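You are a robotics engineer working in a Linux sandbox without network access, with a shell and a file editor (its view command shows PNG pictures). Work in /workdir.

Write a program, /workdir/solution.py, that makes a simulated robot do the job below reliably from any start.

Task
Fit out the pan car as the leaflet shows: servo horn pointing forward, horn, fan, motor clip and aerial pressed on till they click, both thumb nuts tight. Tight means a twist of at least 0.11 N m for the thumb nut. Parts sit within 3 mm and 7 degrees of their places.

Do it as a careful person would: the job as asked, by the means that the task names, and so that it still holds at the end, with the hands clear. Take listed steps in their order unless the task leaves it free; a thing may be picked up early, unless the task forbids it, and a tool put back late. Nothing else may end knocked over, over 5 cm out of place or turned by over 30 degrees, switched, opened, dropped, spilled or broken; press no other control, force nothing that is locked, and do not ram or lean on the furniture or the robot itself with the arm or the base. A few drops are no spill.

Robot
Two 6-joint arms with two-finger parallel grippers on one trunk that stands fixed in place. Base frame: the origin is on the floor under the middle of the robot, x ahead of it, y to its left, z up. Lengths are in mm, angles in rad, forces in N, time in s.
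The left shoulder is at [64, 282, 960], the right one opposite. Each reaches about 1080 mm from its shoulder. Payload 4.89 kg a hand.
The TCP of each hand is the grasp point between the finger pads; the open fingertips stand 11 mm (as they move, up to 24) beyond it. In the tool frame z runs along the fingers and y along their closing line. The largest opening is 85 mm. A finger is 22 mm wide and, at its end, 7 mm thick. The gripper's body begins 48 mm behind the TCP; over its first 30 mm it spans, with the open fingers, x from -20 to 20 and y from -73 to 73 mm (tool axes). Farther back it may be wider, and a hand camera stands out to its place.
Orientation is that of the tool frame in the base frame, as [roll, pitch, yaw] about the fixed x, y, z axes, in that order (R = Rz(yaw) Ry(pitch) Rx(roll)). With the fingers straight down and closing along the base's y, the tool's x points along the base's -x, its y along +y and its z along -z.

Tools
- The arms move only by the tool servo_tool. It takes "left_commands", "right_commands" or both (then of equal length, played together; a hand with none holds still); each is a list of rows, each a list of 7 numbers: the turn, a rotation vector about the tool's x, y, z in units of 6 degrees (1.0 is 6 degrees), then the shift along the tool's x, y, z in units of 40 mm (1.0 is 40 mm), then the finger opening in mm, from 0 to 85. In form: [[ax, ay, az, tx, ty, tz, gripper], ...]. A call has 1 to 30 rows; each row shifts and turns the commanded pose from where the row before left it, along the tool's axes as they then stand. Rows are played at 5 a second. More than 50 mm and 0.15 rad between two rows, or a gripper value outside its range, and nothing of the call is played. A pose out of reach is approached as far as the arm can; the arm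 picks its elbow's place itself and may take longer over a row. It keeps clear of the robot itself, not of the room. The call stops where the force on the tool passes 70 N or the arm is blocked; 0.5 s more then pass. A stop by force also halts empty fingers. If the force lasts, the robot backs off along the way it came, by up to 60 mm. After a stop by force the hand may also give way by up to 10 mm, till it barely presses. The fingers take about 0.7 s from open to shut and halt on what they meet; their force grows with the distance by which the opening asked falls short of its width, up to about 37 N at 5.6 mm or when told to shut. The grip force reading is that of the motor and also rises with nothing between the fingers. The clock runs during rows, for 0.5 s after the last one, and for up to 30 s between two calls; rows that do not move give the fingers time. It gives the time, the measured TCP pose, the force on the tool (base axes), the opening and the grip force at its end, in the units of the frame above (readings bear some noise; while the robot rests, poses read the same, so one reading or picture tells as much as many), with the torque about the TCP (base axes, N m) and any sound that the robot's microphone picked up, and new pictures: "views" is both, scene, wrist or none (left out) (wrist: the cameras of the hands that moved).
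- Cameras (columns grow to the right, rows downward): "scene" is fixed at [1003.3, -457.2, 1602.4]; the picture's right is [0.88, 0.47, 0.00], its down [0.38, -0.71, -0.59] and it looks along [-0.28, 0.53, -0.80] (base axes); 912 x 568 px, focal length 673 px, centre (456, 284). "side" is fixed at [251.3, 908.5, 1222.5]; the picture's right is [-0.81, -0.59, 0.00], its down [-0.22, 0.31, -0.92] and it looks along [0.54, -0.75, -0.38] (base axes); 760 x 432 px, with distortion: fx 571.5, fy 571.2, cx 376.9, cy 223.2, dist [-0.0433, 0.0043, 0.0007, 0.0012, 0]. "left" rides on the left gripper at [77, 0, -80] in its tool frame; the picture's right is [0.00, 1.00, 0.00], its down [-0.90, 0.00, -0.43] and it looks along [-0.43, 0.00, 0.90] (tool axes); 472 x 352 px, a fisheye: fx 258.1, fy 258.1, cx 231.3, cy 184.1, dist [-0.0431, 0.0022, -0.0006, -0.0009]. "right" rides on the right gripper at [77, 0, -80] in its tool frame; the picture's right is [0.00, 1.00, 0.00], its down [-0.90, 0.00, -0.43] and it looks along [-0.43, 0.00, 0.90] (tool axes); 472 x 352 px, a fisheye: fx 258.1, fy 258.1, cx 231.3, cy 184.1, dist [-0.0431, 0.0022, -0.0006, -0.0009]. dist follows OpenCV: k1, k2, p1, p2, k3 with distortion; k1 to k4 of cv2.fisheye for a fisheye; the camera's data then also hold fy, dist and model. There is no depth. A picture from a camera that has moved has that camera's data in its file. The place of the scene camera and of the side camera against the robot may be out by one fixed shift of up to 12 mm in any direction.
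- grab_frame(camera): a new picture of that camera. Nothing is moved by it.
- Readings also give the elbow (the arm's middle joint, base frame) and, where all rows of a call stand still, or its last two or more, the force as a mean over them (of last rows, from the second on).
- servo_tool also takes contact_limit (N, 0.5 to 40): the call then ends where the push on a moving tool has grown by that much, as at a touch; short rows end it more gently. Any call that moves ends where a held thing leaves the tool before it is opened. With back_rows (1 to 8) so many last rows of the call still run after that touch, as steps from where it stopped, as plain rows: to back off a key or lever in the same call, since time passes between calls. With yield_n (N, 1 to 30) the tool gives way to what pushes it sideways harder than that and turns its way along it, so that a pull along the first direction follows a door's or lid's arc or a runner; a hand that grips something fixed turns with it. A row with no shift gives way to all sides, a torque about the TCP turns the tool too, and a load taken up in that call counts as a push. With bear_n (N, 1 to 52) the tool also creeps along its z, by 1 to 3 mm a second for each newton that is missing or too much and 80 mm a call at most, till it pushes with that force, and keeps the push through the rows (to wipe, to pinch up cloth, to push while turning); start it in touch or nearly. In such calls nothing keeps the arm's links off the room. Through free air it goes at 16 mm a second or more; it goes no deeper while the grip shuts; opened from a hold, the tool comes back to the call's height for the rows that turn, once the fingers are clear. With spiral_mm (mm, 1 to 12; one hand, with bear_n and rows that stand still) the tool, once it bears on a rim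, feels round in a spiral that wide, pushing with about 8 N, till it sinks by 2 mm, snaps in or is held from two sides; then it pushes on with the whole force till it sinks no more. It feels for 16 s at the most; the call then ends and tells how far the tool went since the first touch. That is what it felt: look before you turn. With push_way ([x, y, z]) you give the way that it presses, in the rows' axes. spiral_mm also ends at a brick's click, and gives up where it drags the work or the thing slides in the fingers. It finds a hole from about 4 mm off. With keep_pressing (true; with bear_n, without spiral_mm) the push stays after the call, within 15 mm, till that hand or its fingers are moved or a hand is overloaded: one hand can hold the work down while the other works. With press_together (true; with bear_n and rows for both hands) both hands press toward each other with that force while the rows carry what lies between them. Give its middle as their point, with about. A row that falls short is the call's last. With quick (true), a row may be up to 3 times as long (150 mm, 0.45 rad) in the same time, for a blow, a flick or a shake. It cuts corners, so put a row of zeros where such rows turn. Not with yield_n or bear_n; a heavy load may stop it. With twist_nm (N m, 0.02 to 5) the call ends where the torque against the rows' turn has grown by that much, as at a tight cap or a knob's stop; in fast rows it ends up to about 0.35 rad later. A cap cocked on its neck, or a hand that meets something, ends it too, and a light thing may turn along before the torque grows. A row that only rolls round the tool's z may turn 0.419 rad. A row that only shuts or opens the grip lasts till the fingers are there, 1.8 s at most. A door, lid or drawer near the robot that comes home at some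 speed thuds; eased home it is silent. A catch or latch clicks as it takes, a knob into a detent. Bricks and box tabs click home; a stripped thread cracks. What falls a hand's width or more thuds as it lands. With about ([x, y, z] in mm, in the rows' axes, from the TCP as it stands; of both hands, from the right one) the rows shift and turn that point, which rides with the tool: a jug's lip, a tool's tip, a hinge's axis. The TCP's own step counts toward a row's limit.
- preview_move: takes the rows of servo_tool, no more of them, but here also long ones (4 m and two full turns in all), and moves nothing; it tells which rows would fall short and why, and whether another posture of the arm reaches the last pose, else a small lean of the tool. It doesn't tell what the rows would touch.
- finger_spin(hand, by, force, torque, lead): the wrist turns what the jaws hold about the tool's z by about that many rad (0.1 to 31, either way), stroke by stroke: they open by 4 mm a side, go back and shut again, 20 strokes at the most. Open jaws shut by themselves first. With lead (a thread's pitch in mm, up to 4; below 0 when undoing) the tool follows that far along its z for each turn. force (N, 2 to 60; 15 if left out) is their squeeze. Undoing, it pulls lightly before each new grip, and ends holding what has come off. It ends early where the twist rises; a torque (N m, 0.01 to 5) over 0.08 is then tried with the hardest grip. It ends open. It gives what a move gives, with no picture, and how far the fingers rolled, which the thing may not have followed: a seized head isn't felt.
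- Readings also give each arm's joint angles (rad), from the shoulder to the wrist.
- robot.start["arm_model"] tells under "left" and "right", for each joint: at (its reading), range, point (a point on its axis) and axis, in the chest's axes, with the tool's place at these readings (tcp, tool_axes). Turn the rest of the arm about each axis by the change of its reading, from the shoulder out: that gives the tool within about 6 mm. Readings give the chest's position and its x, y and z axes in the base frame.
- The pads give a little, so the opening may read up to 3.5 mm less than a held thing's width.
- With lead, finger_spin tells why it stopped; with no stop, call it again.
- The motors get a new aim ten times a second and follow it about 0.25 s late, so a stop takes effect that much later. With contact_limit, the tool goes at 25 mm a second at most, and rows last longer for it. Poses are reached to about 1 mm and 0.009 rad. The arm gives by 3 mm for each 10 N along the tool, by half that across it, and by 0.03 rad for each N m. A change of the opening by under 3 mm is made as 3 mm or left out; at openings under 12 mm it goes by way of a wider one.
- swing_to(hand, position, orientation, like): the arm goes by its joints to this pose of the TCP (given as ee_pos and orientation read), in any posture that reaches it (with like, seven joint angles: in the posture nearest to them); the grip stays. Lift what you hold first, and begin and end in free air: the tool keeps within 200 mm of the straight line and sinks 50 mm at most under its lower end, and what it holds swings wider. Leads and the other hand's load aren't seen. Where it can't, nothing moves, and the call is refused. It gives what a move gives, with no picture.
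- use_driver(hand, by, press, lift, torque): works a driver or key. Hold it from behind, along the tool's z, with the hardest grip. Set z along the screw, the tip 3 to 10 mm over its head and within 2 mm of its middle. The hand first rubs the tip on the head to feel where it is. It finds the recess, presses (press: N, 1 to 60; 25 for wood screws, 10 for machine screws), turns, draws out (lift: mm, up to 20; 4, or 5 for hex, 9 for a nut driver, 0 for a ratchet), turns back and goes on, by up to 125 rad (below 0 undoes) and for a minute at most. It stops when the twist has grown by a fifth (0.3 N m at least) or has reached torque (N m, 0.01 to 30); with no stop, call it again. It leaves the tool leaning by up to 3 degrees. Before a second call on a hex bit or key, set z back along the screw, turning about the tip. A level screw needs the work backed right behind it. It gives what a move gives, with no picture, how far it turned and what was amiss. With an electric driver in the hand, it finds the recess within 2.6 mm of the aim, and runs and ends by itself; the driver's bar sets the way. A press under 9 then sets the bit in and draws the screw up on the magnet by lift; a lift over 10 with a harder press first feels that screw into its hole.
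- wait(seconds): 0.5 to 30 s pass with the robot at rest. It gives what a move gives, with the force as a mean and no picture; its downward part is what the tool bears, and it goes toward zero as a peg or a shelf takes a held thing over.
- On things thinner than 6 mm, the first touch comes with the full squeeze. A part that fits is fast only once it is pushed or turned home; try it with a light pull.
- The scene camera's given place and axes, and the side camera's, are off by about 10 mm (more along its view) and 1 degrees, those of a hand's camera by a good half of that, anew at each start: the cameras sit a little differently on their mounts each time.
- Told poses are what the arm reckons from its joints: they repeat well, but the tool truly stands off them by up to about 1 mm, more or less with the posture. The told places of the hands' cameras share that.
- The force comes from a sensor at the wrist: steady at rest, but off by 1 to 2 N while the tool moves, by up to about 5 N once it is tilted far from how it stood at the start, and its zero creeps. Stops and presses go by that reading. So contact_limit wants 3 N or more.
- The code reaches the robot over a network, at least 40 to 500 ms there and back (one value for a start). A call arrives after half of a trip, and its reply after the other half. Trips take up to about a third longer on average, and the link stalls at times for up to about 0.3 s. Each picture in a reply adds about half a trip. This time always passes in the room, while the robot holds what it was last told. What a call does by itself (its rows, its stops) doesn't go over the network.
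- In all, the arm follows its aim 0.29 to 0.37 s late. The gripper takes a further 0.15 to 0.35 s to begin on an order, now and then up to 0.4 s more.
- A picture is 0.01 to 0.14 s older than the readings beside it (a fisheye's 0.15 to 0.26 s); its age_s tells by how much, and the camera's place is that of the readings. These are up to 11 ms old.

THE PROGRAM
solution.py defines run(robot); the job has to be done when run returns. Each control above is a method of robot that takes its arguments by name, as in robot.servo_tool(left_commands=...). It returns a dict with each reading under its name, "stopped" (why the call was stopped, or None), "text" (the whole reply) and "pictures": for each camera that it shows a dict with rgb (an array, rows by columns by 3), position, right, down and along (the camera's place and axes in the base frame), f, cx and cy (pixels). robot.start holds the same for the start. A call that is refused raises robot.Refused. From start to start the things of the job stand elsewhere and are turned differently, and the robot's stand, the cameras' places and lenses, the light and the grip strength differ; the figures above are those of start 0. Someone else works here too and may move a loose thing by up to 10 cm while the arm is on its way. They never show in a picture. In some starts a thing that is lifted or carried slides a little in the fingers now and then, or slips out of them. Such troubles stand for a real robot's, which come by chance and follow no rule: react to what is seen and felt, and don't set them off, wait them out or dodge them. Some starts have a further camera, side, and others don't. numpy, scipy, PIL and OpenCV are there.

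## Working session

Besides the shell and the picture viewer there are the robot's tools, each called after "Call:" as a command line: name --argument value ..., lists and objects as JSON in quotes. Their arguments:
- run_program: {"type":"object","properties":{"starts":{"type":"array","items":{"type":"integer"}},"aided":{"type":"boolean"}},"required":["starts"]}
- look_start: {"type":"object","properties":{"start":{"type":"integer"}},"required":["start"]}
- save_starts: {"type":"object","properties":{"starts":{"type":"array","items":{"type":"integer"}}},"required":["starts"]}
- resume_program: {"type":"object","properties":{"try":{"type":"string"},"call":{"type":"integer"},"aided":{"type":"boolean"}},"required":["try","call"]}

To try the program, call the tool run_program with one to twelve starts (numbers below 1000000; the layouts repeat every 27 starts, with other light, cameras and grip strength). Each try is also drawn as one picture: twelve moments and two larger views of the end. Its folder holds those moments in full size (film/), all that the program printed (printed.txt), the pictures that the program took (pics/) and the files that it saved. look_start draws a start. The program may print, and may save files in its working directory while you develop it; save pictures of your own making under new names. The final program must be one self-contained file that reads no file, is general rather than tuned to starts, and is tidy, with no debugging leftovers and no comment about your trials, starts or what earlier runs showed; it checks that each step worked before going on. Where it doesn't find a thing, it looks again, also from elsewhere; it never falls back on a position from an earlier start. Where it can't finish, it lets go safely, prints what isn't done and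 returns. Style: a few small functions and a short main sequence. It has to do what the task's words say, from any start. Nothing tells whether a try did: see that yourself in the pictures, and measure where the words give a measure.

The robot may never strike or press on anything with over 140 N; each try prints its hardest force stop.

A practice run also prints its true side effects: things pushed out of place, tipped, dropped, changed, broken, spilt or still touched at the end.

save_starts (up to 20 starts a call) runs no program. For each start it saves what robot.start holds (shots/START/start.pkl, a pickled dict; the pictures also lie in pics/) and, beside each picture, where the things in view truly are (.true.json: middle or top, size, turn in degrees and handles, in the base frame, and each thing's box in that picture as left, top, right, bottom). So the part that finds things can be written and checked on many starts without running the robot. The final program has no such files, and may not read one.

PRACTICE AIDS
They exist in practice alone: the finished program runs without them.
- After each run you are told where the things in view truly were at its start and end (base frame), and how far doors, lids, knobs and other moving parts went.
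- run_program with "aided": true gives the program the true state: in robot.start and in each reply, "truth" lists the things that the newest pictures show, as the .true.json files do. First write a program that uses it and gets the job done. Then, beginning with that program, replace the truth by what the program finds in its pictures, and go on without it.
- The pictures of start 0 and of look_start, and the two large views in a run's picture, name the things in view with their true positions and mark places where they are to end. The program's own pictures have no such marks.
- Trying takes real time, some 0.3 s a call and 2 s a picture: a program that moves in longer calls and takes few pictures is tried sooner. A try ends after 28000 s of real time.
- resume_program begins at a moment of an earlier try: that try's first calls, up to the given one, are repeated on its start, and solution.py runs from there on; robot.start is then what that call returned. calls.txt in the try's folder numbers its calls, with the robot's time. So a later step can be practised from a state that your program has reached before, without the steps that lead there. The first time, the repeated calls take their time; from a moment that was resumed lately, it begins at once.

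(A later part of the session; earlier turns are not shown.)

```bash
cd /workdir && cat src/c_view.py src/d_find.py
```

```text
# ---------------------------------------------------------------- measuring in pictures

def stress_hue(change):
    """Weighs a change of colour a little more than a change of brightness."""
    return 1.3 * change - 0.4 * change.mean(-1, keepdims=True)


class View:
    """A hand camera's picture, with the camera's pose and the posed shapes that stand in its way."""

    def __init__(self, picture, eye, blockers=()):
        self.picture, self.rgb = picture, picture['rgb']
        self.focal, self.centre = np.array([picture['f'], picture['fy']]), np.array([picture['cx'], picture['cy']])
        self.bend = np.r_[picture['dist'][::-1], 1]
        self.eye, self.blockers = eye, list(blockers)
        self.smooth = cv2.GaussianBlur(self.rgb.astype(np.float32), (0, 0), 0.7)
        dx, dy = (stress_hue(cv2.Sobel(self.smooth, -1, *order, scale=1 / 8)) for order in ((1, 0), (0, 1)))
        tensor = np.dstack([(dx * dx).sum(-1), (dx * dy).sum(-1), (dy * dy).sum(-1)])
        self.tensor = cv2.GaussianBlur(tensor / (4 + 0.06 * self.smooth.mean(-1, keepdims=True)) ** 2, (0, 0), 0.8)

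    def project(self, points):
        local = apply(inverse(self.eye), points)
        r = np.hypot(local[..., 0], local[..., 1]) + 1e-9
        angle = np.arctan2(r, local[..., 2])
        return self.centre + self.focal * local[..., :2] * (angle * np.polyval(self.bend, angle ** 2) / r)[..., None]

    def inside(self, pixels, border=5):
        size = np.array(self.rgb.shape[1::-1])
        return (((pixels > border) & (pixels < size - 1 - border)).all(-1)
                & (np.linalg.norm(pixels - self.centre, axis=-1) < 0.52 * size[0] - border))

    def sees(self, points, others=()):
        seen = self.inside(self.project(points))
        for shape, T in self.blockers + list(others):
            back = inverse(T)
            seen[seen] = ~shape.hides(apply(back, self.eye[:3, 3]), apply(back, points[seen]), margin=0.6)
        return seen


def sample(image, pixels):
    return cv2.remap(image, pixels.astype(np.float32), None, cv2.INTER_LINEAR)


class Edges:
    """The edge points of a posed shape that show in a view."""

    def __init__(self, view, shape, T, others=()):
        index = shape.outline_from(apply(inverse(T), view.eye[:3, 3]))
        index = index[view.sees(apply(T, shape.points[index]), others)]
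        if len(index) < 8:
            raise Trouble('too little of it shows')
        self.view, self.points = view, shape.points[index]
        self.pixels = self.at(T)
        self.along = unit(view.project(apply(T, self.points + 0.1 * shape.tangents[index])) - self.pixels)
        self.across = self.along[:, ::-1] * (1, -1)

    def at(self, T):
        return self.view.project(apply(T, self.points))

    def strength(self, pixels):
        """The mean contrast across the edges, for each set of places in the picture."""
        u, v = self.across.T
        square = (sample(self.view.tensor, pixels) * np.c_[u * u, 2 * u * v, v * v].astype(np.float32)).sum(-1)
        return (square / (1 + square)).mean(-1)

    def peaks(self, reach):
        """For each point the offset in pixels of the strong edge near it, and that edge's weight."""
        steps = np.arange(-reach - 0.5, reach + 1, 0.5)
        lines = self.pixels[:, None] + steps[:, None] * self.across[:, None]
        colours = sum(sample(self.view.smooth, lines + k * self.along[:, None]) for k in (-1.5, 0, 1.5)) / 3
        change = np.linalg.norm(stress_hue(colours[:, 2:] - colours[:, :-2]), axis=-1)
        c, steps = change / (4 + 0.06 * colours.mean((1, 2)))[:, None], steps[2:-2]
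        crest = (c[:, 1:-1] >= c[:, :-2]) & (c[:, 1:-1] > c[:, 2:])
        best = (crest * np.minimum(c[:, 1:-1], 3) * np.exp(-(steps / reach) ** 2)).argmax(1)
        before, at, after = (c[np.arange(len(c)), best + k] for k in range(3))
        fine = np.clip(0.25 * (after - before) / np.maximum(2 * at - before - after, 1e-6), -0.25, 0.25)
        return steps[best] + fine, crest.any(1) * at ** 2 / (1 + at ** 2)


def fit(shape, T, view, spread, axes=np.eye(3), others=()):
    """Lays the shape's edges on the picture's; returns the pose and the share of its edges that were met.

    spread tells how far T may be off: along the given axes, then about them.
    """
    pivot, spread = frame(apply(T, shape.middle), axes), np.array(spread, float)

    def posed(x):
        return pivot @ shift(*(x * spread)[:3]) @ turn(*(x * spread)[3:]) @ inverse(pivot) @ T

    def linearise(x):
        edges = Edges(view, shape, posed(x), others)
        return edges, np.stack([(edges.at(posed(x + 0.01 * d)) - edges.pixels) / 0.01 for d in np.eye(6)])

    x = np.zeros(6)
    for scale in (1.3, 0.4):
        edges, motion = linearise(x)
        steps = scale * np.r_[np.zeros((1, 6)), np.random.default_rng(0).normal(size=(1500, 6))]
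        merit = edges.strength(edges.pixels + np.tensordot(steps, motion, 1))
        x = x + steps[np.argmax(merit - 0.001 * ((x + steps) ** 2).sum(1))]
    for reach in (3, 2, 2, 1.5):
        edges, motion = linearise(x)
        slopes, (offsets, weights), step = (motion * edges.across).sum(-1), edges.peaks(reach), np.zeros(6)
        for _ in range(6):
            trust = weights / (1 + (4 * (offsets - step @ slopes) / reach) ** 2)
            step = np.linalg.solve((slopes * trust) @ slopes.T + np.eye(6), (slopes * trust) @ offsets - x)
        x = x + step
    return posed(x), trust.mean()

# ---------------------------------------------------------------- finding things

def tones(rgb):
    """Brightness and two hues, on a scale where exposure and colour cast are mere offsets."""
    mix = np.array([[0.25, 0.25, 0.25], [0.9, -0.9, 0], [0.45, 0.45, -0.9]], np.float32)
    return np.log(np.asarray(rgb, np.float32) + 25) @ mix.T


PAINTS = {name: tones(rgb) for name, rgb in dict(
    table=(120, 120, 120), grey=(150, 145, 135), white=(205, 202, 202), black=(52, 51, 51), carbon=(82, 78, 74),
    hole=(10, 10, 10),
    red=(190, 55, 52), purple=(108, 62, 138), blue=(12, 68, 108), yellow=(215, 185, 70), brass=(220, 190, 120),
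    orange=(210, 112, 58), green=(75, 168, 92), pink=(195, 78, 132), wood=(205, 165, 115), cream=(175, 168, 138)).items()}


def paint(shape, T, eye, project, size):
    """Draws a posed shape as seen from the eye: its tones against the table's, and where it covers."""
    image, cover = np.zeros((*size, 3), np.float32), np.zeros(size, np.uint8)
    faces_eye = (eye - T[:3, 3]) @ T[:3, 2] > shape.high[2]

    def order(solid):
        corners = apply(T, solid[0]).reshape(-1, 3)
        return round(corners[:, 2].max(), 1), not np.ptp(solid[0][..., 2]), -np.linalg.norm(corners.mean(0) - eye)

    for rings, colour in sorted(shape.solids, key=order):
        pixels, flat = np.int32(np.round(16 * project(apply(T, rings)))), (rings[0] == rings[1]).all()
        if faces_eye or not flat:
            outline = [pixels[0] if flat else cv2.convexHull(pixels.reshape(-1, 2))]
            cv2.fillPoly(image, outline, (PAINTS[colour] - PAINTS['table']).tolist(), shift=4)
            cv2.fillPoly(cover, outline, 1, shift=4)
    return image, cover


def disc(radius):
    return cv2.getStructuringElement(cv2.MORPH_ELLIPSE, (2 * radius + 1,) * 2)


@lru_cache(32)
def open_field(view):
    """The pixels of a view that lie in the picture's circle and off the hand."""
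    size = view.rgb.shape[:2]
    field = view.inside(np.dstack(np.meshgrid(np.arange(size[1]), np.arange(size[0]))), 2)
    for shape, T in view.blockers:
        field &= cv2.dilate(paint(shape, T, view.eye[:3, 3], view.project, size)[1], disc(5)) == 0
    return field.astype(np.float32)


def agreement(view, shape, T):
    """How well the colours in a view suit the shape lying on the table at T."""
    image, cover = paint(shape, T, view.eye[:3, 3], view.project, view.rgb.shape[:2])
    window = cv2.dilate(cover, disc(5)) * open_field(view) > 0
    if not cover[window].any():
        return 0
    drawn, seen = (pixels - pixels.mean(0) for pixels in (cv2.blur(image, (2, 2))[window], tones(view.smooth[window])))
    return (drawn * seen).sum() / np.sqrt((drawn ** 2).sum() * ((seen ** 2).sum() + 0.1 * (drawn ** 2).sum()))


@dataclass
class Sighting:
    """A pose, how well it suits a view, and how much of the view's edges it explains."""
    pose: np.ndarray
    score: float = 0.0
    proof: float = 0.0


def settle(view, shape, T, others=()):
    """The sighting of a shape that lies on the table close to T."""
    swing, sightings = min(6, 300 / np.linalg.norm(shape.high - shape.middle)), [Sighting(T)]
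    for play in (2.5, 0.8):
        with suppress(Trouble):
            pose, _ = fit(shape, T, view, (play, play, 0.01, 0.01, 0.01, swing), others=others)
            pose, met = fit(shape, pose, view, (0.8, 0.8, 0.01, 0.01, 0.01, swing / 3), others=others)
            score = np.sqrt(met * max(agreement(view, shape, pose), 0) * view.sees(apply(pose, shape.points)).mean())
            sightings.append(Sighting(pose, score, (met - 0.2) * len(Edges(view, shape, pose, others).points)))
    return max(sightings, key=lambda sighting: sighting.score)


class Chart:
    """Views of a stretch of the table, laid over each other as seen from straight above."""

    def __init__(self, views, low, high, cell):
        self.views, self.low, self.cell = views, np.array(low, float), cell
        self.places = np.dstack(np.meshgrid(*(np.arange(a, b, cell) for a, b in zip(low, high))))
        self.fields, self.layers = [open_field(view) for view in views], {}
        ray = views[0].eye[:3, 3] - (*self.places.mean((0, 1)), TABLE + 10)
        self.slant = ray / ray[2] if len(views) == 1 else np.array([0, 0, 1.0])

    def points(self, height):
        return np.insert(self.places.astype(np.float32), 2, TABLE + height, axis=2)

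    def layer(self, height):
        """The mean tones at a height; the steeper and nearer a view, the more it counts."""
        if height not in self.layers:
            points, total, weight = self.points(height), 0, 1e-12
            for view, field in zip(self.views, self.fields):
                pixels, rays, shades = view.project(points), view.eye[:3, 3] - points, tones(view.smooth)
                share = sample(cv2.blur(cv2.erode(field, disc(4)), (9, 9)), pixels) * unit(rays)[..., 2] ** 16
                total = total + share[..., None] * sample(shades - np.median(shades[field > 0], axis=0), pixels)
                weight = weight + share
            self.layers[height] = np.float32(total / weight[..., None])
        return self.layers[height]

    def best_view(self, shape, T):
        corners = apply(T, shape.corners)
        return max(self.views, key=lambda view: view.sees(corners).mean() / np.linalg.norm(view.eye[:3, 3] - corners.mean(0)))

    def cells(self, points):
        return (points[..., :2] - self.low) / self.cell

    def footprints(self, things, margin):
        cover = np.zeros(self.places.shape[:2], np.uint8)
        for shape, T in things:
            cover |= paint(shape, T, T[:3, 3] + (0, 0, 1e4), self.cells, cover.shape)[1]
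        return cv2.dilate(cover, disc(round(margin / self.cell))) > 0

    def likeness(self, shape, T):
        """How well the shape, lying as T has it at the origin, matches each place."""
        corners = apply(T, shape.corners)
        height = 22 if 22 < corners[:, 2].max() < 50 else 10

        def flatten(points):
            return (points[..., :2] - (points[..., 2:] - height) * self.slant[:2]) / self.cell

        half = int(abs(flatten(corners)).max() * 1.1) + 6
        size = 2 * half + 1
        image, cover = paint(shape, T, 1e4 * self.slant, lambda points: 4 * (flatten(points) + half) + 1.5, (4 * size,) * 2)
        window = np.float32(cv2.dilate(cv2.resize(cover, (size, size)), disc(4 + half // 12)))
        image = cv2.resize(cv2.GaussianBlur(image, (0, 0), 3.6), (size, size))
        image = (image - image[window > 0].mean(0)) * window[..., None]
        layer, energy = self.layer(height), (image ** 2).sum()
        product = sum(cv2.filter2D(layer[..., k], -1, image[..., k]) for k in range(3))
        sums = cv2.filter2D(np.dstack([layer, (layer ** 2).sum(-1)]), -1, window)
        variance = np.maximum(sums[..., 3] - (sums[..., :3] ** 2).sum(-1) / window.sum(), 0)
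        return product / np.sqrt(energy * (variance + 0.1 * energy))

    def search(self, shape, poses, allowed=1, least=-1):
        """The few likeliest, clearly different poses of a shape."""
        scores, found = np.array([self.likeness(shape, T) * allowed for T in poses]), []
        for _ in range(5):
            index, *at = np.unravel_index(scores.argmax(), scores.shape)
            place = self.places[tuple(at)]
            found += [(scores.max(), shift(*place, TABLE) @ poses[index])]
            alike = np.array([gap(T, poses[index])[1] < 50 for T in poses])
            scores[alike[:, None, None] & (np.linalg.norm(self.places - place, axis=-1) < 25)] = 0
        return [T for score, T in found if score >= max(0.75 * found[0][0], least)]

    def bright_edge(self, length, yaws):
        """The pose of the likeliest straight edge with plain table before it and something brighter behind."""
        rise = np.gradient(self.layer(0)[..., 0], axis=1)
        edge = np.tanh(30 * rise) - np.roll(cv2.blur(np.tanh(30 * abs(rise)), (9, 1)), 7, axis=1)
        half, scores = int(length / 2 / self.cell), []
        for yaw in yaws:
            ends = np.int32(np.round(apply(shift(half, half) @ turn(z=yaw), [(0, -half, 0), (0, half, 0)])[:, :2]))
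            line = cv2.line(np.zeros((2 * half + 1,) * 2, np.float32), *map(tuple, ends.tolist()), 1)
            scores.append(cv2.filter2D(edge, -1, line, borderType=cv2.BORDER_CONSTANT) * (self.places[..., 0] > 950))
        best, *at = np.unravel_index(np.argmax(scores), np.shape(scores))
        return shift(*self.places[tuple(at)], TABLE) @ turn(z=yaws[best])
```

```bash
cd /workdir && cat src/e_hand.py src/f_bench.py src/g_plan.py
```

```text
# ---------------------------------------------------------------- the hands

DOWN = turn(y=180)
STRETCH = 814


def raised(T, height):
    return shift(z=height) @ T


def tilt(T):
    """How far the fingers are from pointing straight down."""
    return np.degrees(np.arccos(np.clip(-T[..., 2, 2], -1, 1)))


@lru_cache(None)
def gripper_shape(opening):
    return Shape(gripper(opening) + [prism(oblong(19, 25), -90, -48)], 0)


class Hand:
    """One arm. Rows build on the commanded pose, so that pose is tracked here."""

    def __init__(self, robot, side):
        self.robot, self.side, self.reply = robot, side, robot.start
        self.sign = 1 if side == 'left' else -1
        self.base = np.add(robot.start['chest position'], robot.start['arm_model'][side]['point'][0])
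        self.pose, self.opening, self.clicks, self.calibrated = self.measured(), 85.0, 0, False
        self.load, self.hold, self.taken_at, self.gripped = None, None, None, 0
        camera = robot.start['pictures'][side]
        axes = Rotation.from_matrix(np.c_[camera['right'], camera['down'], camera['along']]).as_matrix()
        self.mount = inverse(self.pose) @ frame(camera['position'], axes)

    def reading(self, name):
        return np.array(self.reply[f'{self.side}_{name}'], float)

    def measured(self):
        return frame(self.reading('ee_pos'), Rotation.from_euler('xyz', self.reading('orientation')).as_matrix())

    def posture(self, T):
        """For tool poses: the span of the two long links, the last joint's angle and the arm's bearing."""
        wrist = T[..., :3, 3] - 242 * T[..., :3, 2] - self.base
        bearing = (np.arctan2(wrist[..., 1], wrist[..., 0])
                   + self.sign * np.arcsin(134 / np.maximum(np.linalg.norm(wrist[..., :2], axis=-1), 135)))
        side = np.stack([-np.sin(bearing), np.cos(bearing), 0 * bearing], axis=-1)
        link = unit(np.cross(T[..., :3, 2], side))
        roll = np.arctan2(-(T[..., :3, 1] * link).sum(-1), -(T[..., :3, 0] * link).sum(-1))
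        return np.linalg.norm(wrist - 100 * link + self.sign * 134 * side, axis=-1), np.degrees(roll), np.degrees(bearing)

    def reaches(self, T):
        span, roll, _ = self.posture(T)
        return (span < STRETCH) & (abs(roll) < 168)

    def drawn_in(self, T):
        """The pose, moved towards the arm's foot as far as is needed to reach it."""
        inward = shift(*unit(self.base[:2] - T[:2, 3]))
        while self.posture(T)[0] > STRETCH + 1:
            T = inward @ T
        return T

    def way(self, start, goal):
        """Poses a row apart, easing in and out, and turning the way that the last joint allows."""
        def coordinates(T):
            lean = unit(np.cross((0, 0, -1), T[:3, 2])) * tilt(T)
            _, roll, bearing = self.posture(T)
            yaw = heading(turn(*-lean) @ T @ DOWN)
            return np.r_[T[:3, 3], lean, yaw + 360 * round((roll + bearing - yaw) / 360)]

        a, b = coordinates(start), coordinates(goal)
        length = max(np.linalg.norm((b - a)[:3]) / 42, (np.linalg.norm((b - a)[3:6]) + abs(b - a)[6]) / 8)
        pace = np.r_[0.35, np.ones(int(np.ceil(length - 0.7))), 0.35] if length > 0.15 else np.ones(1)
        steps = a + np.cumsum(pace)[:, None] / pace.sum() * (b - a)
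        return [self.drawn_in(shift(*c[:3]) @ turn(*c[3:6]) @ turn(z=c[6]) @ DOWN) for c in steps]

    def play(self, poses, look=False, **options):
        """Plays poses as rows; returns whether a touch that was asked for ended them."""
        while poses:
            batch, poses, rows = poses[:30], poses[30:], []
            for T in batch:
                step, self.pose = inverse(self.pose) @ T, T
                rows.append(np.r_[spin_of(step) / 6, step[:3, 3] / 40, self.opening].tolist())
            views = 'wrist' if look and not poses else 'none'
            self.reply = self.robot.servo_tool(**{f'{self.side}_commands': rows}, views=views, **options)
            DEV.called(self, rows, options)  #D
            self.clicks += 'snap' in self.reply['text']
            stopped = self.reply['stopped']
            if stopped or 'bear_n' in options:
                self.pose = raised(self.pose, (self.measured() - self.pose)[2, 3])
            distance, angle = gap(self.pose, self.measured())
            if distance > 2.5 or angle > 1.5 or 'spiral_mm' in options:
                self.pose = self.measured()
            if self.load and self.width() < self.opening + 0.4:
                self.load.pose, self.load.shaken, self.load = self.pose @ self.hold, True, None
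                raise Trouble('it slipped from the fingers')
            if stopped and 'as much as was asked' not in stopped and 'spiral_mm' not in options:
                raise Trouble(stopped)
            if stopped:
                return True
        return False

    def move(self, *goals, rest=0, look=False, **options):
        poses = [self.pose]
        for goal in goals:
            poses += self.way(poses[-1], goal) if max(gap(poses[-1], goal)) > 0.01 else []
        return self.play(poses[1:] + poses[-1:] * max(rest, 2 * look), look, **options)

    def align(self, goal):
        """Goes to a goal nearby by the readings: pressing and spinning leave the commanded pose unknown."""
        for _ in range(3):
            self.pose = self.measured()
            self.move(goal, rest=1)
            if gap(goal, self.measured())[0] < 1:
                break

    def bear(self, force, **options):
        """Pushes straight down."""
        self.play([self.pose] * 8, bear_n=force, push_way=(-self.pose[2, :3]).tolist(), **options)

    def spin(self, **how):
        """Turns what lies between the fingers; returns why that stopped early, if it did."""
        self.reply = self.robot.finger_spin(hand=self.side, **how)
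        DEV.called(self, [], {'j6': self.reading('joint angles')[-1]})  #D
        self.pose = self.measured()
        return self.reply['stopped'] or ''

    def set_opening(self, opening):
        self.opening = float(np.clip(opening, 0, 85))
        self.play([self.pose] * 3)

    def width(self):
        return float(self.reading('gripper_width'))

    def view(self):
        """What the camera sees from where the hand rests."""
        if self.side not in self.reply.get('pictures', {}):
            self.move(look=True)
        error = inverse(self.pose) @ self.measured()
        self.pose = self.pose @ shift(*0.4 * error[:3, 3]) @ turn(*0.25 * spin_of(error))
        return View(self.reply['pictures'][self.side], self.pose @ self.mount, [(gripper_shape(round(self.width())), self.pose)])

    def calibrate(self, views):
        """Finds how the camera truly sits, from the open fingers, which stand still in all its pictures."""
        still = dict(views[0].picture, rgb=np.percentile([view.rgb for view in views], 60, axis=0))
        view, fingers, best = View(still, self.mount), Shape(gripper(85), 1), (0, None)
        for offset in itertools.product((-5, 5), repeat=3):
            T = shift(*offset)
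            for spread in ((3, 3, 3, 0.2, 0.2, 0.2), (1, 1, 1, 0.5, 0.5, 0.5)):
                T, met = fit(fingers, T, view, spread)
            best = max(best, (met, T), key=first)
        if best[0] < 0.35:
            raise Trouble(f'the {self.side} camera does not show its fingers')
        self.mount, self.calibrated = inverse(best[1]) @ self.mount, True
        for view in views:
            view.eye = view.blockers[0][1] @ self.mount

# ---------------------------------------------------------------- what is known of the table

class Bench:
    """The car, its parts and the things that only stand in the way."""

    def __init__(self):
        self.chassis, self.car, self.parts, self.bystanders = Shape(chassis(), 2), None, parts_list(), []
        self.edge, self.home, self.car_lost = None, None, True

    def seat(self, part):
        return self.car @ shift(*part.seat)

    def twin(self, part, T):
        """Of the ways in which the part can sit on the car, the one nearest to T (in the car's frame)."""
        return min(part.twins(shift(*part.seat)), key=lambda twin: gap(self.car @ twin, T)[1])

    def holds(self, part, slack=0.0):
        """Whether the part was last seen in its seat, or at most slack above it."""
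        error = inverse(self.car @ self.twin(part, part.pose)) @ part.pose
        turned = spin_of(error) * (1, 1, part.symmetry <= 4)
        return np.linalg.norm(error[:3, 3] - (0, 0, np.clip(error[2, 3], 0, slack))) < 2.8 and np.linalg.norm(turned) < 6.5

    def things(self, but=None):
        """Shape and pose of everything whose place is known."""
        parts = [(part.shape, self.seat(part) if part.fitted else part.pose) for part in self.parts if part is not but]
        return [(shape, T) for shape, T in self.bystanders + [(self.chassis, self.car)] + parts if T is not None]

    def find_car(self, chart):
        mounted = [(rings + part.seat, colour) for part in self.parts if part.fitted for rings, colour in part.shape.solids]
        car = Shape(self.chassis.solids + mounted, 2)
        places = chart.search(car, [turn(z=yaw) for yaw in range(0, 360, 8)]) + [self.car] * (self.car is not None)
        best = max((settle(chart.best_view(car, T), car, T) for T in places), key=lambda sighting: sighting.score)
        self.car, self.car_lost = best.pose, False
        DEV.log(' car', best.score, DEV.rv(self.car))  #D

    def find_bystanders(self, chart):
        self.bystanders = [(Shape(leaflet(), 0), chart.bright_edge(420, range(-30, 31)))]
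        for shape, yaws in ((Shape(shell(), 0), range(0, 180, 4)), (Shape(wooden_rest(), 0), range(0, 90, 15))):
            self.bystanders += [(shape, T) for T in chart.search(shape, [turn(z=yaw) for yaw in yaws], least=0.4)[:1]]

    def find_part(self, chart, part):
        """Looks for a part where it was, and wherever no other thing is known to lie; returns the best score."""
        def sight_at(T):
            return settle(chart.best_view(part.shape, T), part.shape, T, others)

        def place(T):
            return apply(T, part.shape.middle)[:2]

        def merit(sighting):
            expected = any(np.linalg.norm(place(sighting.pose) - place(T)) < 10 for T in former)
            return (sighting.score + 0.1 * expected) * part.credit(place(sighting.pose))

        def proof(sighting):
            return sighting.proof + 8 * any(gap(sighting.pose, twin)[1] < 45 for T in former for twin in part.twins(T))

        others, former = self.things(but=part), []
        if part.pose is not None and (height := apply(part.pose, part.shape.corners)[:, 2].min() - TABLE) < 8:
            former.append(raised(part.pose, -height))
        free = ~chart.footprints(others, 2) * (chart.places[..., 0] > 595) * part.credit(chart.places)
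        found = [sight_at(T) for T in former + chart.search(part.shape, part.rests(12, part.shaken), free)]
        best = max(found, key=merit)
        if part.shaken and (180, 0) in part.stances:
            found.append(sight_at(best.pose @ shift(z=part.shape.high[2]) @ turn(x=180)))
        if part.shaken:
            best = max((rival for rival in found if rival.score >= 0.75 * best.score
                        and np.linalg.norm(place(rival.pose) - place(best.pose)) < 10), key=proof)
        part.pose = best.pose
        DEV.log(' find', part.name, np.array([f.score for f in found]), np.array([f.pose[2, 2] for f in found]).round(), np.array([f.proof for f in found]).round() if part.shaken else '', DEV.rv(part.pose))  #D
        return best.score

# ---------------------------------------------------------------- choosing grasps and ways

HOVER = 45


class Relief:
    """The heights of things over the table, for telling where a hand has room."""
    CORNER = np.array([400, -700], np.float32)

    def __init__(self, things):
        self.heights = np.zeros((1800, 1100), np.uint8)
        solids = [apply(T, rings).reshape(-1, 3) - (*self.CORNER, TABLE) for shape, T in things for rings, _ in shape.solids]
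        for corners in sorted(solids, key=lambda corners: corners[:, 2].max()):
            outline = cv2.convexHull(np.int32(16 * corners[:, :2]))
            cv2.fillConvexPoly(self.heights, outline, min(round(corners[:, 2].max()), 255), shift=4)
        self.grown = {margin: cv2.dilate(self.heights, disc(margin)) for margin in (1, 3, 9)}

    def room(self, poses, points, margin):
        """For each pose, how far the lowest of its points stays above whatever is within margin of it."""
        x, y, z = np.moveaxis(np.float32(poses[:, :3, :3]) @ points.T + np.float32(poses[:, :3, 3:]), 1, 0)
        rows, columns = np.int32(y - self.CORNER[1] + 0.5), np.int32(x - self.CORNER[0] + 0.5)
        return (z - self.grown[margin].take(rows * self.heights.shape[1] + columns, mode='clip')).min(1) - TABLE

    def free_spots(self, low, high, radius):
        """The roomiest place near the robot in each strip of a stretch of the table."""
        (left, bottom), (right, top) = np.int32(np.subtract([low, high], self.CORNER))
        free = cv2.distanceTransform(np.uint8((self.heights == 0) & (np.arange(self.heights.shape[1]) > left)), cv2.DIST_L2, 5)
        for row in range(bottom, top - 100, 100):
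            strip = np.minimum(free[row:row + 100, left:right], radius + 70) - np.arange(right - left) / 20
            y, x = np.unravel_index(strip.argmax(), strip.shape)
            if free[row + y, left + x] > radius + 8:
                yield self.CORNER + (left + x, row + y)


def effort(hand, part, T, relief, hover=HOVER, slack=10, fuss=1.0, skews=(0,)):
    """For each grasp: how hard it is to hold the part so at T (infinite if it can't be done), and the part's pose then.

    With a skew the fingers come down at an angle to the part and turn it on the table as they shut.
    """
    costs, stands = [], []
    for twin, skew in itertools.product(part.twins(T), skews):
        centres, widths = apply(twin, [grasp.centre for grasp in part.grasps]), np.array([grasp.width for grasp in part.grasps])
        stand = np.repeat([turn(z=skew) @ twin], len(centres), axis=0)
        stand[:, :3, 3] += centres - apply(turn(z=skew), centres)
        poses = stand @ np.array([grasp.pose for grasp in part.grasps])
        able = (tilt(poses) < 62) & hand.reaches(poses) & hand.reaches(raised(poses, hover))
        able &= gape(widths, skew) + slack < 88
        cost = fuss * (tilt(poses) / 50) ** 2 + abs(hand.posture(poses)[1]) / 1000 + 3 * bool(skew) + abs(skew) / 10
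        for width in set(widths[able]):
            (fingers, bulk), tried = hand_points(width, gape(width, skew) + slack), widths == width
            able[able & tried] = relief.room(poses[able & tried], fingers, 1) > 1.2
            able[able & tried] = relief.room(poses[able & tried], bulk, 3) > 3
            cost[able & tried] += 6 * (relief.room(poses[able & tried], bulk, 9) < 4)
        if skew:
            able[able] = relief.room(stand[able], np.float32(part.shape.points), 1) > -1
        costs.append(np.where(able, cost, np.inf))
        stands.append(stand)
    return np.min(costs, 0), np.array(stands)[np.argmin(costs, 0), np.arange(len(part.grasps))]


def plan(hands, bench, part):
    """The next carry: its hand, its grasp and the part's poses at both ends; None if no grasp reaches the part.

    The left hand seats every part; one that it can't take well from where it lies goes by way of the table.
    """
    relief, holds = Relief(bench.things(but=part)), np.array([grasp.cost for grasp in part.grasps])
    skews = [0] if part.is_round(part.pose) else range(-60, 61, 10)
    takes, sources = map(np.array, zip(*(effort(hand, part, part.pose, relief, skews=skews) for hand in hands)))
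    to_go, goals = np.full(takes.shape, np.inf), np.zeros(sources.shape)
    seat = raised(bench.seat(part), {'poke': 6.5, 'screw': 3}.get(part.fastening, 0))
    to_go[0], goals[0] = effort(hands[0], part, seat, relief, part.entry + 12, 1, part.fuss)
    to_go[0, holds > MAKESHIFT] = np.inf
    if (takes + holds + to_go).min() > 1 + (holds + to_go).min():
        rests = part.rests(30, tumbled=abs(part.pose[2, 2] - part.rests(30)[0][2, 2]) > 0.5)
        radius = max(np.linalg.norm(apply(rest, part.shape.corners)[:, :2], axis=1).max() for rest in rests)
        spots = relief.free_spots((bench.edge - 10, -250), (860, 560), radius)
        stops = [shift(*spot, TABLE) @ rest for spot in spots for rest in rests]
        efforts = [[effort(hand, part, T, relief, HOVER + 15, 14) for hand in hands] for T in stops]
        for _, T, both in ((_, T, both) for _ in range(3) for T, both in zip(stops, efforts)):
            there, twins = map(np.array, zip(*both))
            through = there + 1 + np.linalg.norm((T - part.pose)[:3, 3]) / 3000 + (there + holds + to_go).min()
            goals[through < to_go] = twins[through < to_go]
            to_go = np.minimum(to_go, through)
    total = takes + holds + to_go
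    if total.min() == np.inf:
        return None
    side, index = np.unravel_index(total.argmin(), total.shape)
    DEV.log('  plan', part.name, total.min(), hands[side].side, 'tilts', tilt(sources[side, index] @ part.grasps[index].pose), tilt(goals[side, index] @ part.grasps[index].pose), 'grasp', part.grasps[index].pose[:3, 3], 'to', goals[side, index][:3, 3])  #D
    return hands[side], part.grasps[index], sources[side, index], goals[side, index]


def pushes(hand, part, relief, whole, way, distance):
    """The tool poses from which the shut fingers can push a part that far along the way."""
    fingers, bulk = hand_points(0, 0)
    inward = np.cross((0, 0, 1), unit(np.r_[hand.base[:2] - part.middle()[:2], 0]))
    for lean, yaw in itertools.product(range(0, 50, 10), range(0, 360, 90)):
        axes = turn(*lean * inward) @ turn(z=np.degrees(np.arctan2(way[1], way[0])) + yaw) @ DOWN @ shift(z=-fingertip(0))
        level = shift(*part.middle()[:2], TABLE + 2 - apply(axes, fingers)[:, 2].min()) @ axes
        starts = np.array([shift(*-back * way) @ level for back in range(12, 90, 3)])
        for start in starts[whole.room(starts, fingers, 3) > 1][:1]:
            path = np.array([shift(*step * way) @ start for step in np.linspace(0, distance + 4, 8)])
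            if (hand.reaches(np.r_[path, raised(path, HOVER)]).all() and relief.room(path, fingers, 1).min() > 1
                    and relief.room(path, bulk, 3).min() > 3):
                yield start


def plan_nudge(hands, bench, part):
    """A push that brings a part to where it can be grasped: its hand, the tool's first pose and the shift."""
    relief, whole, options = Relief(bench.things(but=part)), Relief(bench.things()), []
    for angle, distance in itertools.product(range(0, 360, 20), (25, 50, 80)):
        way = turn(z=angle)[:3, 0]
        path = np.array([shift(*step * way) @ part.pose for step in np.linspace(8, distance, 8)])
        if relief.room(path, np.float32(part.shape.points), 1).min() > -1 and path[-1][0, 3] > bench.edge + 20:
            ease = min(effort(hand, part, path[-1], relief, slack=22, skews=(-20, 0, 20))[0].min() for hand in hands)
            options += [(ease + distance / 50 + tilt(start) / 30, hand, start, distance * way)
                        for hand in hands if ease < np.inf for start in pushes(hand, part, relief, whole, way, distance)]
    if not options:
        raise Trouble('no grasp reaches it')
    DEV.log('  nudge', len(options), min(options, key=first)[0], min(options, key=first)[3], tilt(min(options, key=first)[2]))  #D
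    return min(options, key=first)[1:]


def nearer(hand, bench, part):
    """The closest place to which the car can slide so that the hand stands upright over the part's seat."""
    loose = Relief(bench.bystanders + [(other.shape, other.pose) for other in bench.parts if not other.fitted])
    outline = np.float32(bench.chassis.points * (1, 1, 0))
    for distance, angle in itertools.product(range(0, 140, 5), sorted(range(-80, 81, 10), key=abs)):
        step = apply(turn(z=angle), np.r_[distance * unit(hand.base[:2] - bench.seat(part)[:2, 3]), 0])
        if hand.posture(shift(*step) @ raised(bench.seat(part), 60) @ DOWN)[0] < STRETCH - 5 * bool(distance):
            path = np.array([shift(*share * step) @ bench.car for share in np.linspace(0, 1, 12)])
            if not distance or loose.room(path[1:], outline, 9).min() > -3:
                return path[-1]
    raise Trouble('there is no room to bring the car within reach')


def route(hand, bench, goal):
    """Poses that take the hand and its load to the goal, rising as far as is needed to pass over things."""
    relief, (fingers, bulk) = Relief(bench.things(but=hand.load)), hand_points(round(min(hand.opening, 80)), 85)
    load = apply(hand.hold, hand.load.shape.points[::4]) if hand.load else fingers[:0]
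    points, ends = np.float32(np.r_[fingers[::3], bulk, load]), (hand.pose, goal)
    for level in np.arange(min(T[2, 3] for T in ends), 1150, 15):
        start, end = (hand.drawn_in(raised(T, max(level - T[2, 3], 0))) for T in ends)
        steps = np.array([start] + hand.way(start, end))
        if relief.room(np.r_[steps, (steps[1:] + steps[:-1]) / 2], points, 9).min() > 12:
            break
    return start, end, goal
```

```bash
cd /workdir && cat src/z_dev.py m1.py m2.py build.sh lg.sh sm.sh osheet.py stats.py; ls runs | tail -30
```

```text
class Dev:
    def __init__(s):
        s.f=None;s.views=[];s.ims=[];s.n=0;s.calls=0;s.truth=None;s.troubles=0;s.most=7
    def log(s,*a):
        if s.f is None:s.f=open('dev.txt','w')
        np.set_printoptions(suppress=True,linewidth=250,precision=2)
        print(*[round(float(v),2) if isinstance(v,(float,np.floating)) else v for v in a],file=s.f,flush=True)
    def rv(s,T):return np.r_[T[:3,3],np.degrees(Rotation.from_matrix(T[:3,:3]).as_rotvec())]
    def called(s,h,rows,o):
        r=h.reply;s.calls+=1
        extra=[l for l in r['text'].split('\n') if l.strip() and not l.startswith(('t:','left_','right_','chest','left joints allow','right joints allow','truth'))]
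        s.log(f'    #{s.calls} t{r["t"]}',h.side[0],len(rows),{k:v for k,v in o.items() if k!='push_way'} or '','at',h.measured()[:3,3].round(1),'err',(h.measured()[:3,3]-h.pose[:3,3]).round(1),'F',h.reading('force').round(1),'w',h.reading('gripper_width'),'STOP' if r['stopped'] else '',' | '.join(extra).replace('the force on the tool changed by as much as was asked','touch')[:600])
    def error(s,h,T,part=None):
        part=part or h.load;tr=h.reply.get('truth')
        if not tr:return ''
        if isinstance(tr,dict):tr=tr.get('things',tr)
        key={'motor':'brushless motor','horn':'horn','servo':'steering servo','battery':'race battery','foam bumper':'foam'}.get(part.name,part.name.replace('left ','').replace('right ',''))
        c=apply(T,part.shape.middle);c=[np.array(t['centre'])-c for t in tr if key in t['name']]
        if not c:return 'truth: unseen'
        return 'truth off (tool) %s'%(min(c,key=np.linalg.norm)@h.pose[:3,:3]).round(1)
    def keep(s,tag,v,**k):
        s.views.append(dict(tag=tag,picture=v.picture,eye=v.eye,pose=v.blockers[0][1],width=round(2*v.blockers[0][0].solids[0][0][0,0,1]*-1-0.4),**k))
    def show(s,tag,v,items,c,half,n=300):
        s.keep(tag,v,poses=[T for _,T in items])
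        c=np.asarray(c,float);d=c-v.eye[:3,3];L=np.linalg.norm(d);d/=L
        r=unit(v.eye[:3,0]-d*(d@v.eye[:3,0]));dn=np.cross(d,r);a=np.linspace(-half,half,n)
        qq=v.project(c+a[None,:,None]*r+a[:,None,None]*dn).astype(np.float32)
        im=cv2.remap(v.rgb[:,:,::-1],qq,None,cv2.INTER_CUBIC);im=(np.clip(im/230.,0,1)**0.7*255).astype(np.uint8)
        for k,(sh,T) in enumerate(items):
            try:e=Edges(v,sh,T,[o for j,o in enumerate(items) if j!=k])
            except Trouble:continue
            D=apply(T,e.points)-v.eye[:3,3];D=D[D@d>1];D=D*(L/(D@d))[:,None]
            for x,y in zip(D@r,D@dn):
                if max(abs(x),abs(y))<half:cv2.circle(im,(int(round((x+half)/2/half*(n-1)*16)),int(round((y+half)/2/half*(n-1)*16))),10,[(0,255,0),(0,255,255)][min(k,1)],-1,cv2.LINE_AA,4)
        cv2.putText(im,f'{s.n} #{s.calls} {tag}',(3,13),0,0.45,(255,255,0),1,cv2.LINE_AA)
        cv2.imwrite(f'o{s.n:03d}.png',im);s.n+=1
    def state(s,hands,bench):
        import pickle
        pickle.dump(dict(car=bench.car,edge=bench.edge,home=bench.home,by=[T for _,T in bench.bystanders],parts=[(p.pose,p.fitted) for p in bench.parts],hands=[(h.pose,h.mount,h.opening,h.base) for h in hands]),open(f'state{s.calls:03d}.pkl','wb'))
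    def restore(s,hands,bench,f):
        import pickle
        d=pickle.load(open(f,'rb'));bench.car=d['car'];bench.edge=d.get('edge',648);bench.home=d.get('home');bench.car_lost=False
        bench.bystanders=[(Shape(m(),0),T) for m,T in zip((leaflet,shell,wooden_rest),d['by'])]
        for p,(T,ft) in zip(bench.parts,d['parts']):p.pose,p.fitted=T,ft
        for h,v in zip(hands,d['hands']):h.pose,h.mount,h.opening,h.base=v;h.calibrated=True
    def dump(s):
        import pickle;pickle.dump(s.views,open('views.pkl','wb'))
DEV=Dev()

def run(robot):
    import traceback
    hands, bench = [Hand(robot, 'left'), Hand(robot, 'right')], Bench()
    try:
        survey(hands, bench)
        for part in bench.parts:
            DEV.log('==', part.name); DEV.state(hands, bench)
            fit_part(hands, bench, part)
        park(hands[0])
        DEV.log('== DONE')
    except Exception:
        print(traceback.format_exc()[-300:]); DEV.log(traceback.format_exc())
    DEV.dump()

def run(robot):
    import traceback, pickle, types
    fake = types.SimpleNamespace(start=pickle.load(open('/workdir/shots/0/start.pkl', 'rb')))
    hands, bench = [Hand(fake, 'left'), Hand(fake, 'right')], Bench()
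    f, last = open('/workdir/resume.txt').read().split()
    DEV.restore(hands, bench, '/workdir/' + f); DEV.calls = int(f[-7:-4])
    for h in hands:
        h.robot, h.reply = robot, robot.start
    try:
        for part in bench.parts[:int(last)]:
            if not part.fitted:
                DEV.log('==', part.name); DEV.state(hands, bench)
                fit_part(hands, bench, part)
        park(hands[0])
    except Exception:
        print(traceback.format_exc()[-300:]); DEV.log(traceback.format_exc())
    DEV.dump()
#!/bin/sh
# dev build: all modules + optional extra main
cat /workdir/src/[a-z]_*.py $1 > /workdir/solution.py
#!/bin/bash
# lg.sh RUN FROM TO : condensed log
d=$(ls -d runs/*$1* | tail -1)
sed -n "/== $2/,/== ${3:-zzz}/p" $d/dev.txt | grep -v -E "^    #[0-9]+ t[0-9.]+ [lr] [0-9]+  at .* w [0-9.]+ *$" | grep -v -E "contact_limit': 8.* w [0-9.]+ *$" | sed 's/stopped in row . (left hand): touch; the commanded pose now lies on the row.s line, as far along as the tool got//g; s/  */ /g' | cut -c1-${W:-330}
#!/bin/bash
# sm.sh RUN : summary lines only
d=$(ls -d runs/*$1* | tail -1)
sed -n "/== ${2:-trans}/,/== ${3:-zzz}/p" $d/dev.txt | grep -E "${P:-^==|plan|seen|hold|wide|seated|spiral|CHECK|TROUBLE|snap|slide|rolled}" | sed 's/stopped in row . (left hand): touch.*got//g; s/  */ /g; s/truth off (tool)/tr/; s/\[ /[/g; s/-0\. /0 /g; s/\. / /g' | cut -c1-${W:-150}
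import sys,glob,cv2,numpy as np
d=sorted(glob.glob(f'runs/*{sys.argv[1]}'))[-1];fs=sorted(glob.glob(d+'/o*.png'))
sel=[]
for a in sys.argv[2:]:
    sel+=list(range(int(a.split('-')[0]),int(a.split('-')[-1])+1))
ims=[cv2.resize(cv2.imread(fs[i]),(300,300),interpolation=cv2.INTER_AREA) for i in sel if i<len(fs)];cols=min(len(ims),5)
while len(ims)%cols:ims.append(ims[0]*0)
cv2.imwrite('v/a.png',np.vstack([np.hstack(ims[i:i+cols]) for i in range(0,len(ims),cols)]));print(d,len(fs))
import sys,re,glob,numpy as np,collections
np.set_printoptions(suppress=True,linewidth=200,precision=2)
D=collections.defaultdict(list)
num=lambda s:[float(x) for x in re.findall(r'-?\d+\.?\d*(?:e-?\d+)?',s)]
for pat in sys.argv[2:]:
  for f in sorted(glob.glob(f'runs/{pat}*/dev.txt')):
    cur=None
    for l in open(f):
        if l.startswith('=='):cur=l[3:].strip().replace('left ','').replace('right ','')
        m=re.match(r'  (seen|hold|car|CHECK|seated|wide) (.*)',l)
        if m:D[m[1],cur].append(num(m[2].split('truth')[0]))
for kind in sys.argv[1].split(','):
    print('--',kind)
    for (k,p),v in D.items():
        if k==kind:
            n=min(map(len,v));v=np.array([x[:n] for x in v])
            if k=='seated':print(p[:10].ljust(10),len(v),np.percentile(v[:,2],[0,10,50,90,100]))
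            elif k in('seen','hold'):print(p[:10].ljust(10),len(v),np.sort(v[:,0])[:5],np.median(v[:,0]))
            else:print(p[:10].ljust(10),len(v),'met',np.percentile(v[:,0],[0,50]),'mean',v[:,1:].mean(0).round(1),'max',abs(v[:,1:]).max(0).round(1))
008_start8
009_start22
010_start22
011_start22
012_start22
013_start22
014_start22
015_start22
016_start0
016_start18
016_start23
017_start1
017_start2
017_start3
017_start4
017_start5
017_start6
018_start1
018_start7
018_start9
019_start9
020_start1
021_start10
021_start11
021_start12
021_start15
021_start16
021_start17
021_start19
021_start9
```

```bash
cd /workdir && W=260 ./lg.sh 021_start11 servo speed | head -70
```

```text
== servo
 plan servo 0.16 left tilts 0.0 0.11 grasp [ 0. 0. 39.34] to [848.93 341.99 748.67]
 find servo [0.53 0.53 0.39] [1. 1. 1.] [737.96 608.91 740. 0. -0. 63.75]
 seen 0.53 [ 0.4 0.69 0. 0. -0. -0.68] truth off (tool) [-0.4 -0.8 0.5]
 hold 0.26 [-0.23 -0.04 0. ] [ 0. -0. 0.81] truth off (tool) [-0.2 -0.8 -0.5]
 wide 0.28 [ 0.29 -0.08 -0.4 ] [-0.01 -0.35 -0.21]
 hold 0.22 [0.01 0. 0.11] [-0. -0.11 -0.03] truth off (tool) [ 0.9 -1. 0.1]
 car 0.34 [ 0.33 0.23 0. 0.08 0.02 -0.06]
 #37 t119.5 l 2 {'contact_limit': 5} at [848.7 342.4 788.2] err [-0.3 -0.2 6.2] F [0.3 0.9 0.6] w 19.9 STOP 
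 seated [0. 0. 0.15]
 car 0.33 [ 0. 0.25 0.38 0.02 0. -0.07]
 CHECK servo 0.42 [ 0.03 0.46 0.36 -0.24 -0.28 1.03] 0.53
== horn
 plan horn 0.29 left tilts 0.0 0.19 grasp [-0. 0. 26.48] to [858.65 341.71 787.6 ]
 find horn [0.64 0.64] [1. 1.] [841.09 586.68 740. 0. -0. 29.5 ]
 seen 0.64 [-0.57 -0.23 0. 0. -0. -0.65] truth off (tool) [-0. -1. -0.4]
 hold 0.31 [-0.91 -0.03 0. ] [-0. -0. -0.9] truth off (tool) [ 0.9 -1.1 -0.4]
 wide 0.29 [ 0.06 -0.04 0.15] [ 0. -1.82 -0.06]
 hold 0.26 [-0. -0. 0.6] [ 0. -0.03 -0.01] truth off (tool) [ 1.2 0.2 -1.5]
 car 0.26 [-0.62 -1.02 0.07 -0.03 -0.01 0.33]
 #50 t146.9 l 2 {'contact_limit': 5} at [859.2 340.2 814.9] err [ 0.1 -0. 6. ] F [-0.2 0. 0.8] w 14.1 STOP 
 seated [ 0. 0. -0.04]
 #51 t149.3 l 8 {'bear_n': 18} at [859.9 340.2 814.7] err [ 0.8 -0. -0.2] F [-3.3 0.8 17.8] w 14.1 
 #52 t151.7 l 8 {'bear_n': 32} at [860. 340.2 811.8] err [ 0.9 -0. -2.9] F [-5.6 1.6 30. ] w 14.1 
 #53 t154.1 l 8 {'bear_n': 50} at [860.1 340.3 810.6] err [ 1. 0.1 -1.2] F [-10. 0.3 50.4] w 14.1 
 #57 t163.8 l 1 {'contact_limit': 5} at [858.9 340.7 819.3] err [-0.3 -0.4 2.2] F [ 0.2 1.1 -0.4] w 16.7 STOP 
 #58 t166.2 l 8 {'bear_n': 18} at [858.9 340.2 819.2] err [-0.3 -0.9 -0.1] F [-5.3 0.5 17.8] w 16.7 
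 #59 t168.6 l 8 {'bear_n': 32} at [858.9 340. 819.3] err [-0.3 -1.1 0.1] F [-7.4 -1.5 32.3] w 16.7 
 #60 t171.0 l 8 {'bear_n': 50} at [858.8 339.1 819.1] err [-0.4 -2. -0.2] F [-12. -1.7 48.7] w 16.7 
 TROUBLE horn it does not click
 car 0.34 [ 0.25 0.58 -0.7 -0.06 0.04 -0.33]
 CHECK horn 0.18 [-3.64 2.33 -0.11 -0.02 0.07 0.88] -0.29
 find horn [0.59] [1.] [753.58 299.31 740. 0. 0. 57.16]
 plan horn 0.34 left tilts 0.0 0.16 grasp [-0. 0. 26.48] to [858.98 341.33 786.94]
 find horn [0.65 0.65] [1. 1.] [754.35 299.94 740. -0. 0. 57.3 ]
 seen 0.65 [ 0.95 -0.31 0. -0. 0. 0.14] truth off (tool) [ 0.6 0.7 -0.4]
 hold 0.29 [-0.33 -0.31 -0. ] [ 0. 0. -1.46] truth off (tool) [ 0.4 -0. -0.4]
 wide 0.32 [ 0.88 -0.02 -0.39] [0. 6.65 0.01]
 hold 0.3 [-0. -0. 0.44] [ 0. -0.01 -0. ] truth off (tool) [ 0.9 0.5 -1.7]
 car 0.25 [ 0.26 -0.57 0.06 -0.01 -0.02 -0.07]
 #73 t196.4 l 2 {'contact_limit': 5} at [859.4 341.5 808.1] err [-0.1 0.2 -0. ] F [0. 0.8 0.4] w 14.1 
 seated [ 0. 0. -6.]
 #74 t198.8 l 8 {'bear_n': 18} at [862.5 339.8 805.5] err [ 3. -1.5 -2.6] F [ 3.3 -3.7 17.7] w 14.1 
 #75 t201.2 l 8 {'bear_n': 32} at [860.5 340.8 788.6] err [ -2. 1. -16.9] F [-3.8 -1.7 32.1] w 14.1 
 #76 t203.6 l 8 {'bear_n': 50} at [860.7 340.8 788.5] err [-1.8 1. -0.1] F [-9.6 -1.1 50.4] w 14.1 
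 #80 t213.4 l 1 {'contact_limit': 5} at [858.8 341.9 816.3] err [-0.9 0.3 -0.2] F [ 0. 0.2 -1. ] w 14.1 
 #81 t215.8 l 8 {'bear_n': 18} at [859.2 341.8 789.8] err [ -0.5 0.2 -26.7] F [-5.9 0.7 17.2] w 14.1 
 #82 t218.2 l 8 {'bear_n': 32} at [859.3 341.7 789.6] err [-0.4 0.1 -0.2] F [-11.2 1.1 32.2] w 14.1 
 #83 t219.8 l 8 {'bear_n': 50} at [859.6 342. 786.5] err [-0.1 0.4 -3.1] F [-4. 0. 6.5] w 14.1 STOP stops so far: 1, the hardest at 102 N | stopped in row 5 (left hand): the force on the tool passed its limit at 102 N (the readings are from after the stop); th
 TROUBLE horn stopped in row 5 (left hand): the force on the tool passed its limit at 102 N (the readings are from after the stop); the commanded pose is now the measured one
 #84 t221.1 l 3 at [860. 342.2 848.4] err [ 0.3 0.6 -1.6] F [-0.4 0.8 -1.3] w 14.1 stops so far: 1, the hardest at 102 N
 #85 t222.9 l 5 at [859.8 350.4 898.1] err [-0.5 0.4 -1.9] F [ 0.2 0.8 -0.8] w 84.7 stops so far: 1, the hardest at 102 N
 car 0.35 [ 1.51 5.46 0.72 0.11 -0.07 1.04]
 CHECK horn 0.15 [-4.27 2.74 1.06 0.25 0.13 4.51] 0.01
 find horn [0.08 0.09 0.14 0.14 0.2 ] [1. 1. 1. 1. 1.] [921.18 246.47 740. -0. -0. 128.02]
 #86 t228.7 l 12 at [558.5 518.6 997. ] err [-1.5 -1.4 -3. ] F [ 0.3 0. -1.3] w 84.7 stops so far: 1, the hardest at 102 N
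 #87 t231.9 r 12 at [ 758.4 -258.6 951.1] err [-1.6 1.4 1.1] F [-0.4 0.5 -0.3] w 85.1 stops so far: 1, the hardest at 102 N
 #88 t234.6 r 9 at [758.3 -59.2 951.9] err [-1.7 0.8 1.9] F [ 0. -0.2 0.5] w 85.1 stops so far: 1, the hardest at 102 N
 #89 t237.1 r 8 at [930.6 -59.7 929. ] err [ 0.6 0.3 -1. ] F [ 0. 0.1 -0.6] w 85.1 stops so far: 1, the hardest at 102 N
 #90 t239.8 r 9 at [ 930.5 -259.9 929.2] err [ 0.5 0.1 -0.8] F [ 0.2 0.2 -0.7] w 85.1 stops so far: 1, the hardest at 102 N
 #91 t243.3 r 13 at [ 560.6 -520.2 999.2] err [ 0.6 -0.2 -0.8] F [ 0.2 0.3 -0.1] w 85.1 stops so far: 1, the hardest at 102 N
 #92 t246.9 l 14 at [761. 120.8 950.9] err [1. 0.8 0.9] F [ 0.1 1.1 -1.3] w 84.7 stops so far: 1, the hardest at 102 N
 #93 t249.6 l 9 at [760.2 319.6 949.9] err [ 0.2 -0.4 -0.1] F [ 0.9 0.1 -0.9] w 84.7 stops so far: 1, the hardest at 102 N
 #94 t252.3 l 9 at [760.1 520.5 949.9] err [ 0.1 0.5 -0.1] F [ 1.1 0.1 -0.6] w 84.7 stops so far: 1, the hardest at 102 N
 #95 t254.8 l 8 at [760.4 700.4 949.5] err [ 0.4 0.4 -0.5] F [-0.6 0.4 -1.3] w 84.7 stops so far: 1, the hardest at 102 N
 #96 t257.3 l 8 at [930.3 699.4 929.6] err [ 0.3 -0.6 -0.4] F [ 0.1 0.6 -0.5] w 84.7 stops so far: 1, the hardest at 102 N
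 #97 t259.8 l 8 at [929.6 520.2 929.9] err [-0.4 0.2 -0.1] F [-0.2 0.3 -0.7] w 84.7 stops so far: 1, the hardest at 102 N
 #98 t262.5 l 9 at [929.6 319.8 929.8] err [-0.4 -0.2 -0.2] F [-1.1 1.1 -0.6] w 84.7 stops so far: 1, the hardest at 102 N
 #99 t265.2 l 9 at [929.5 119.4 929.3] err [-0.5 -0.6 -0.7] F [-1.1 0.5 -0.6] w 84.7 stops so far: 1, the hardest at 102 N
 car 0.42 [848.41 272.37 740. 0. -0. 86.57]
```

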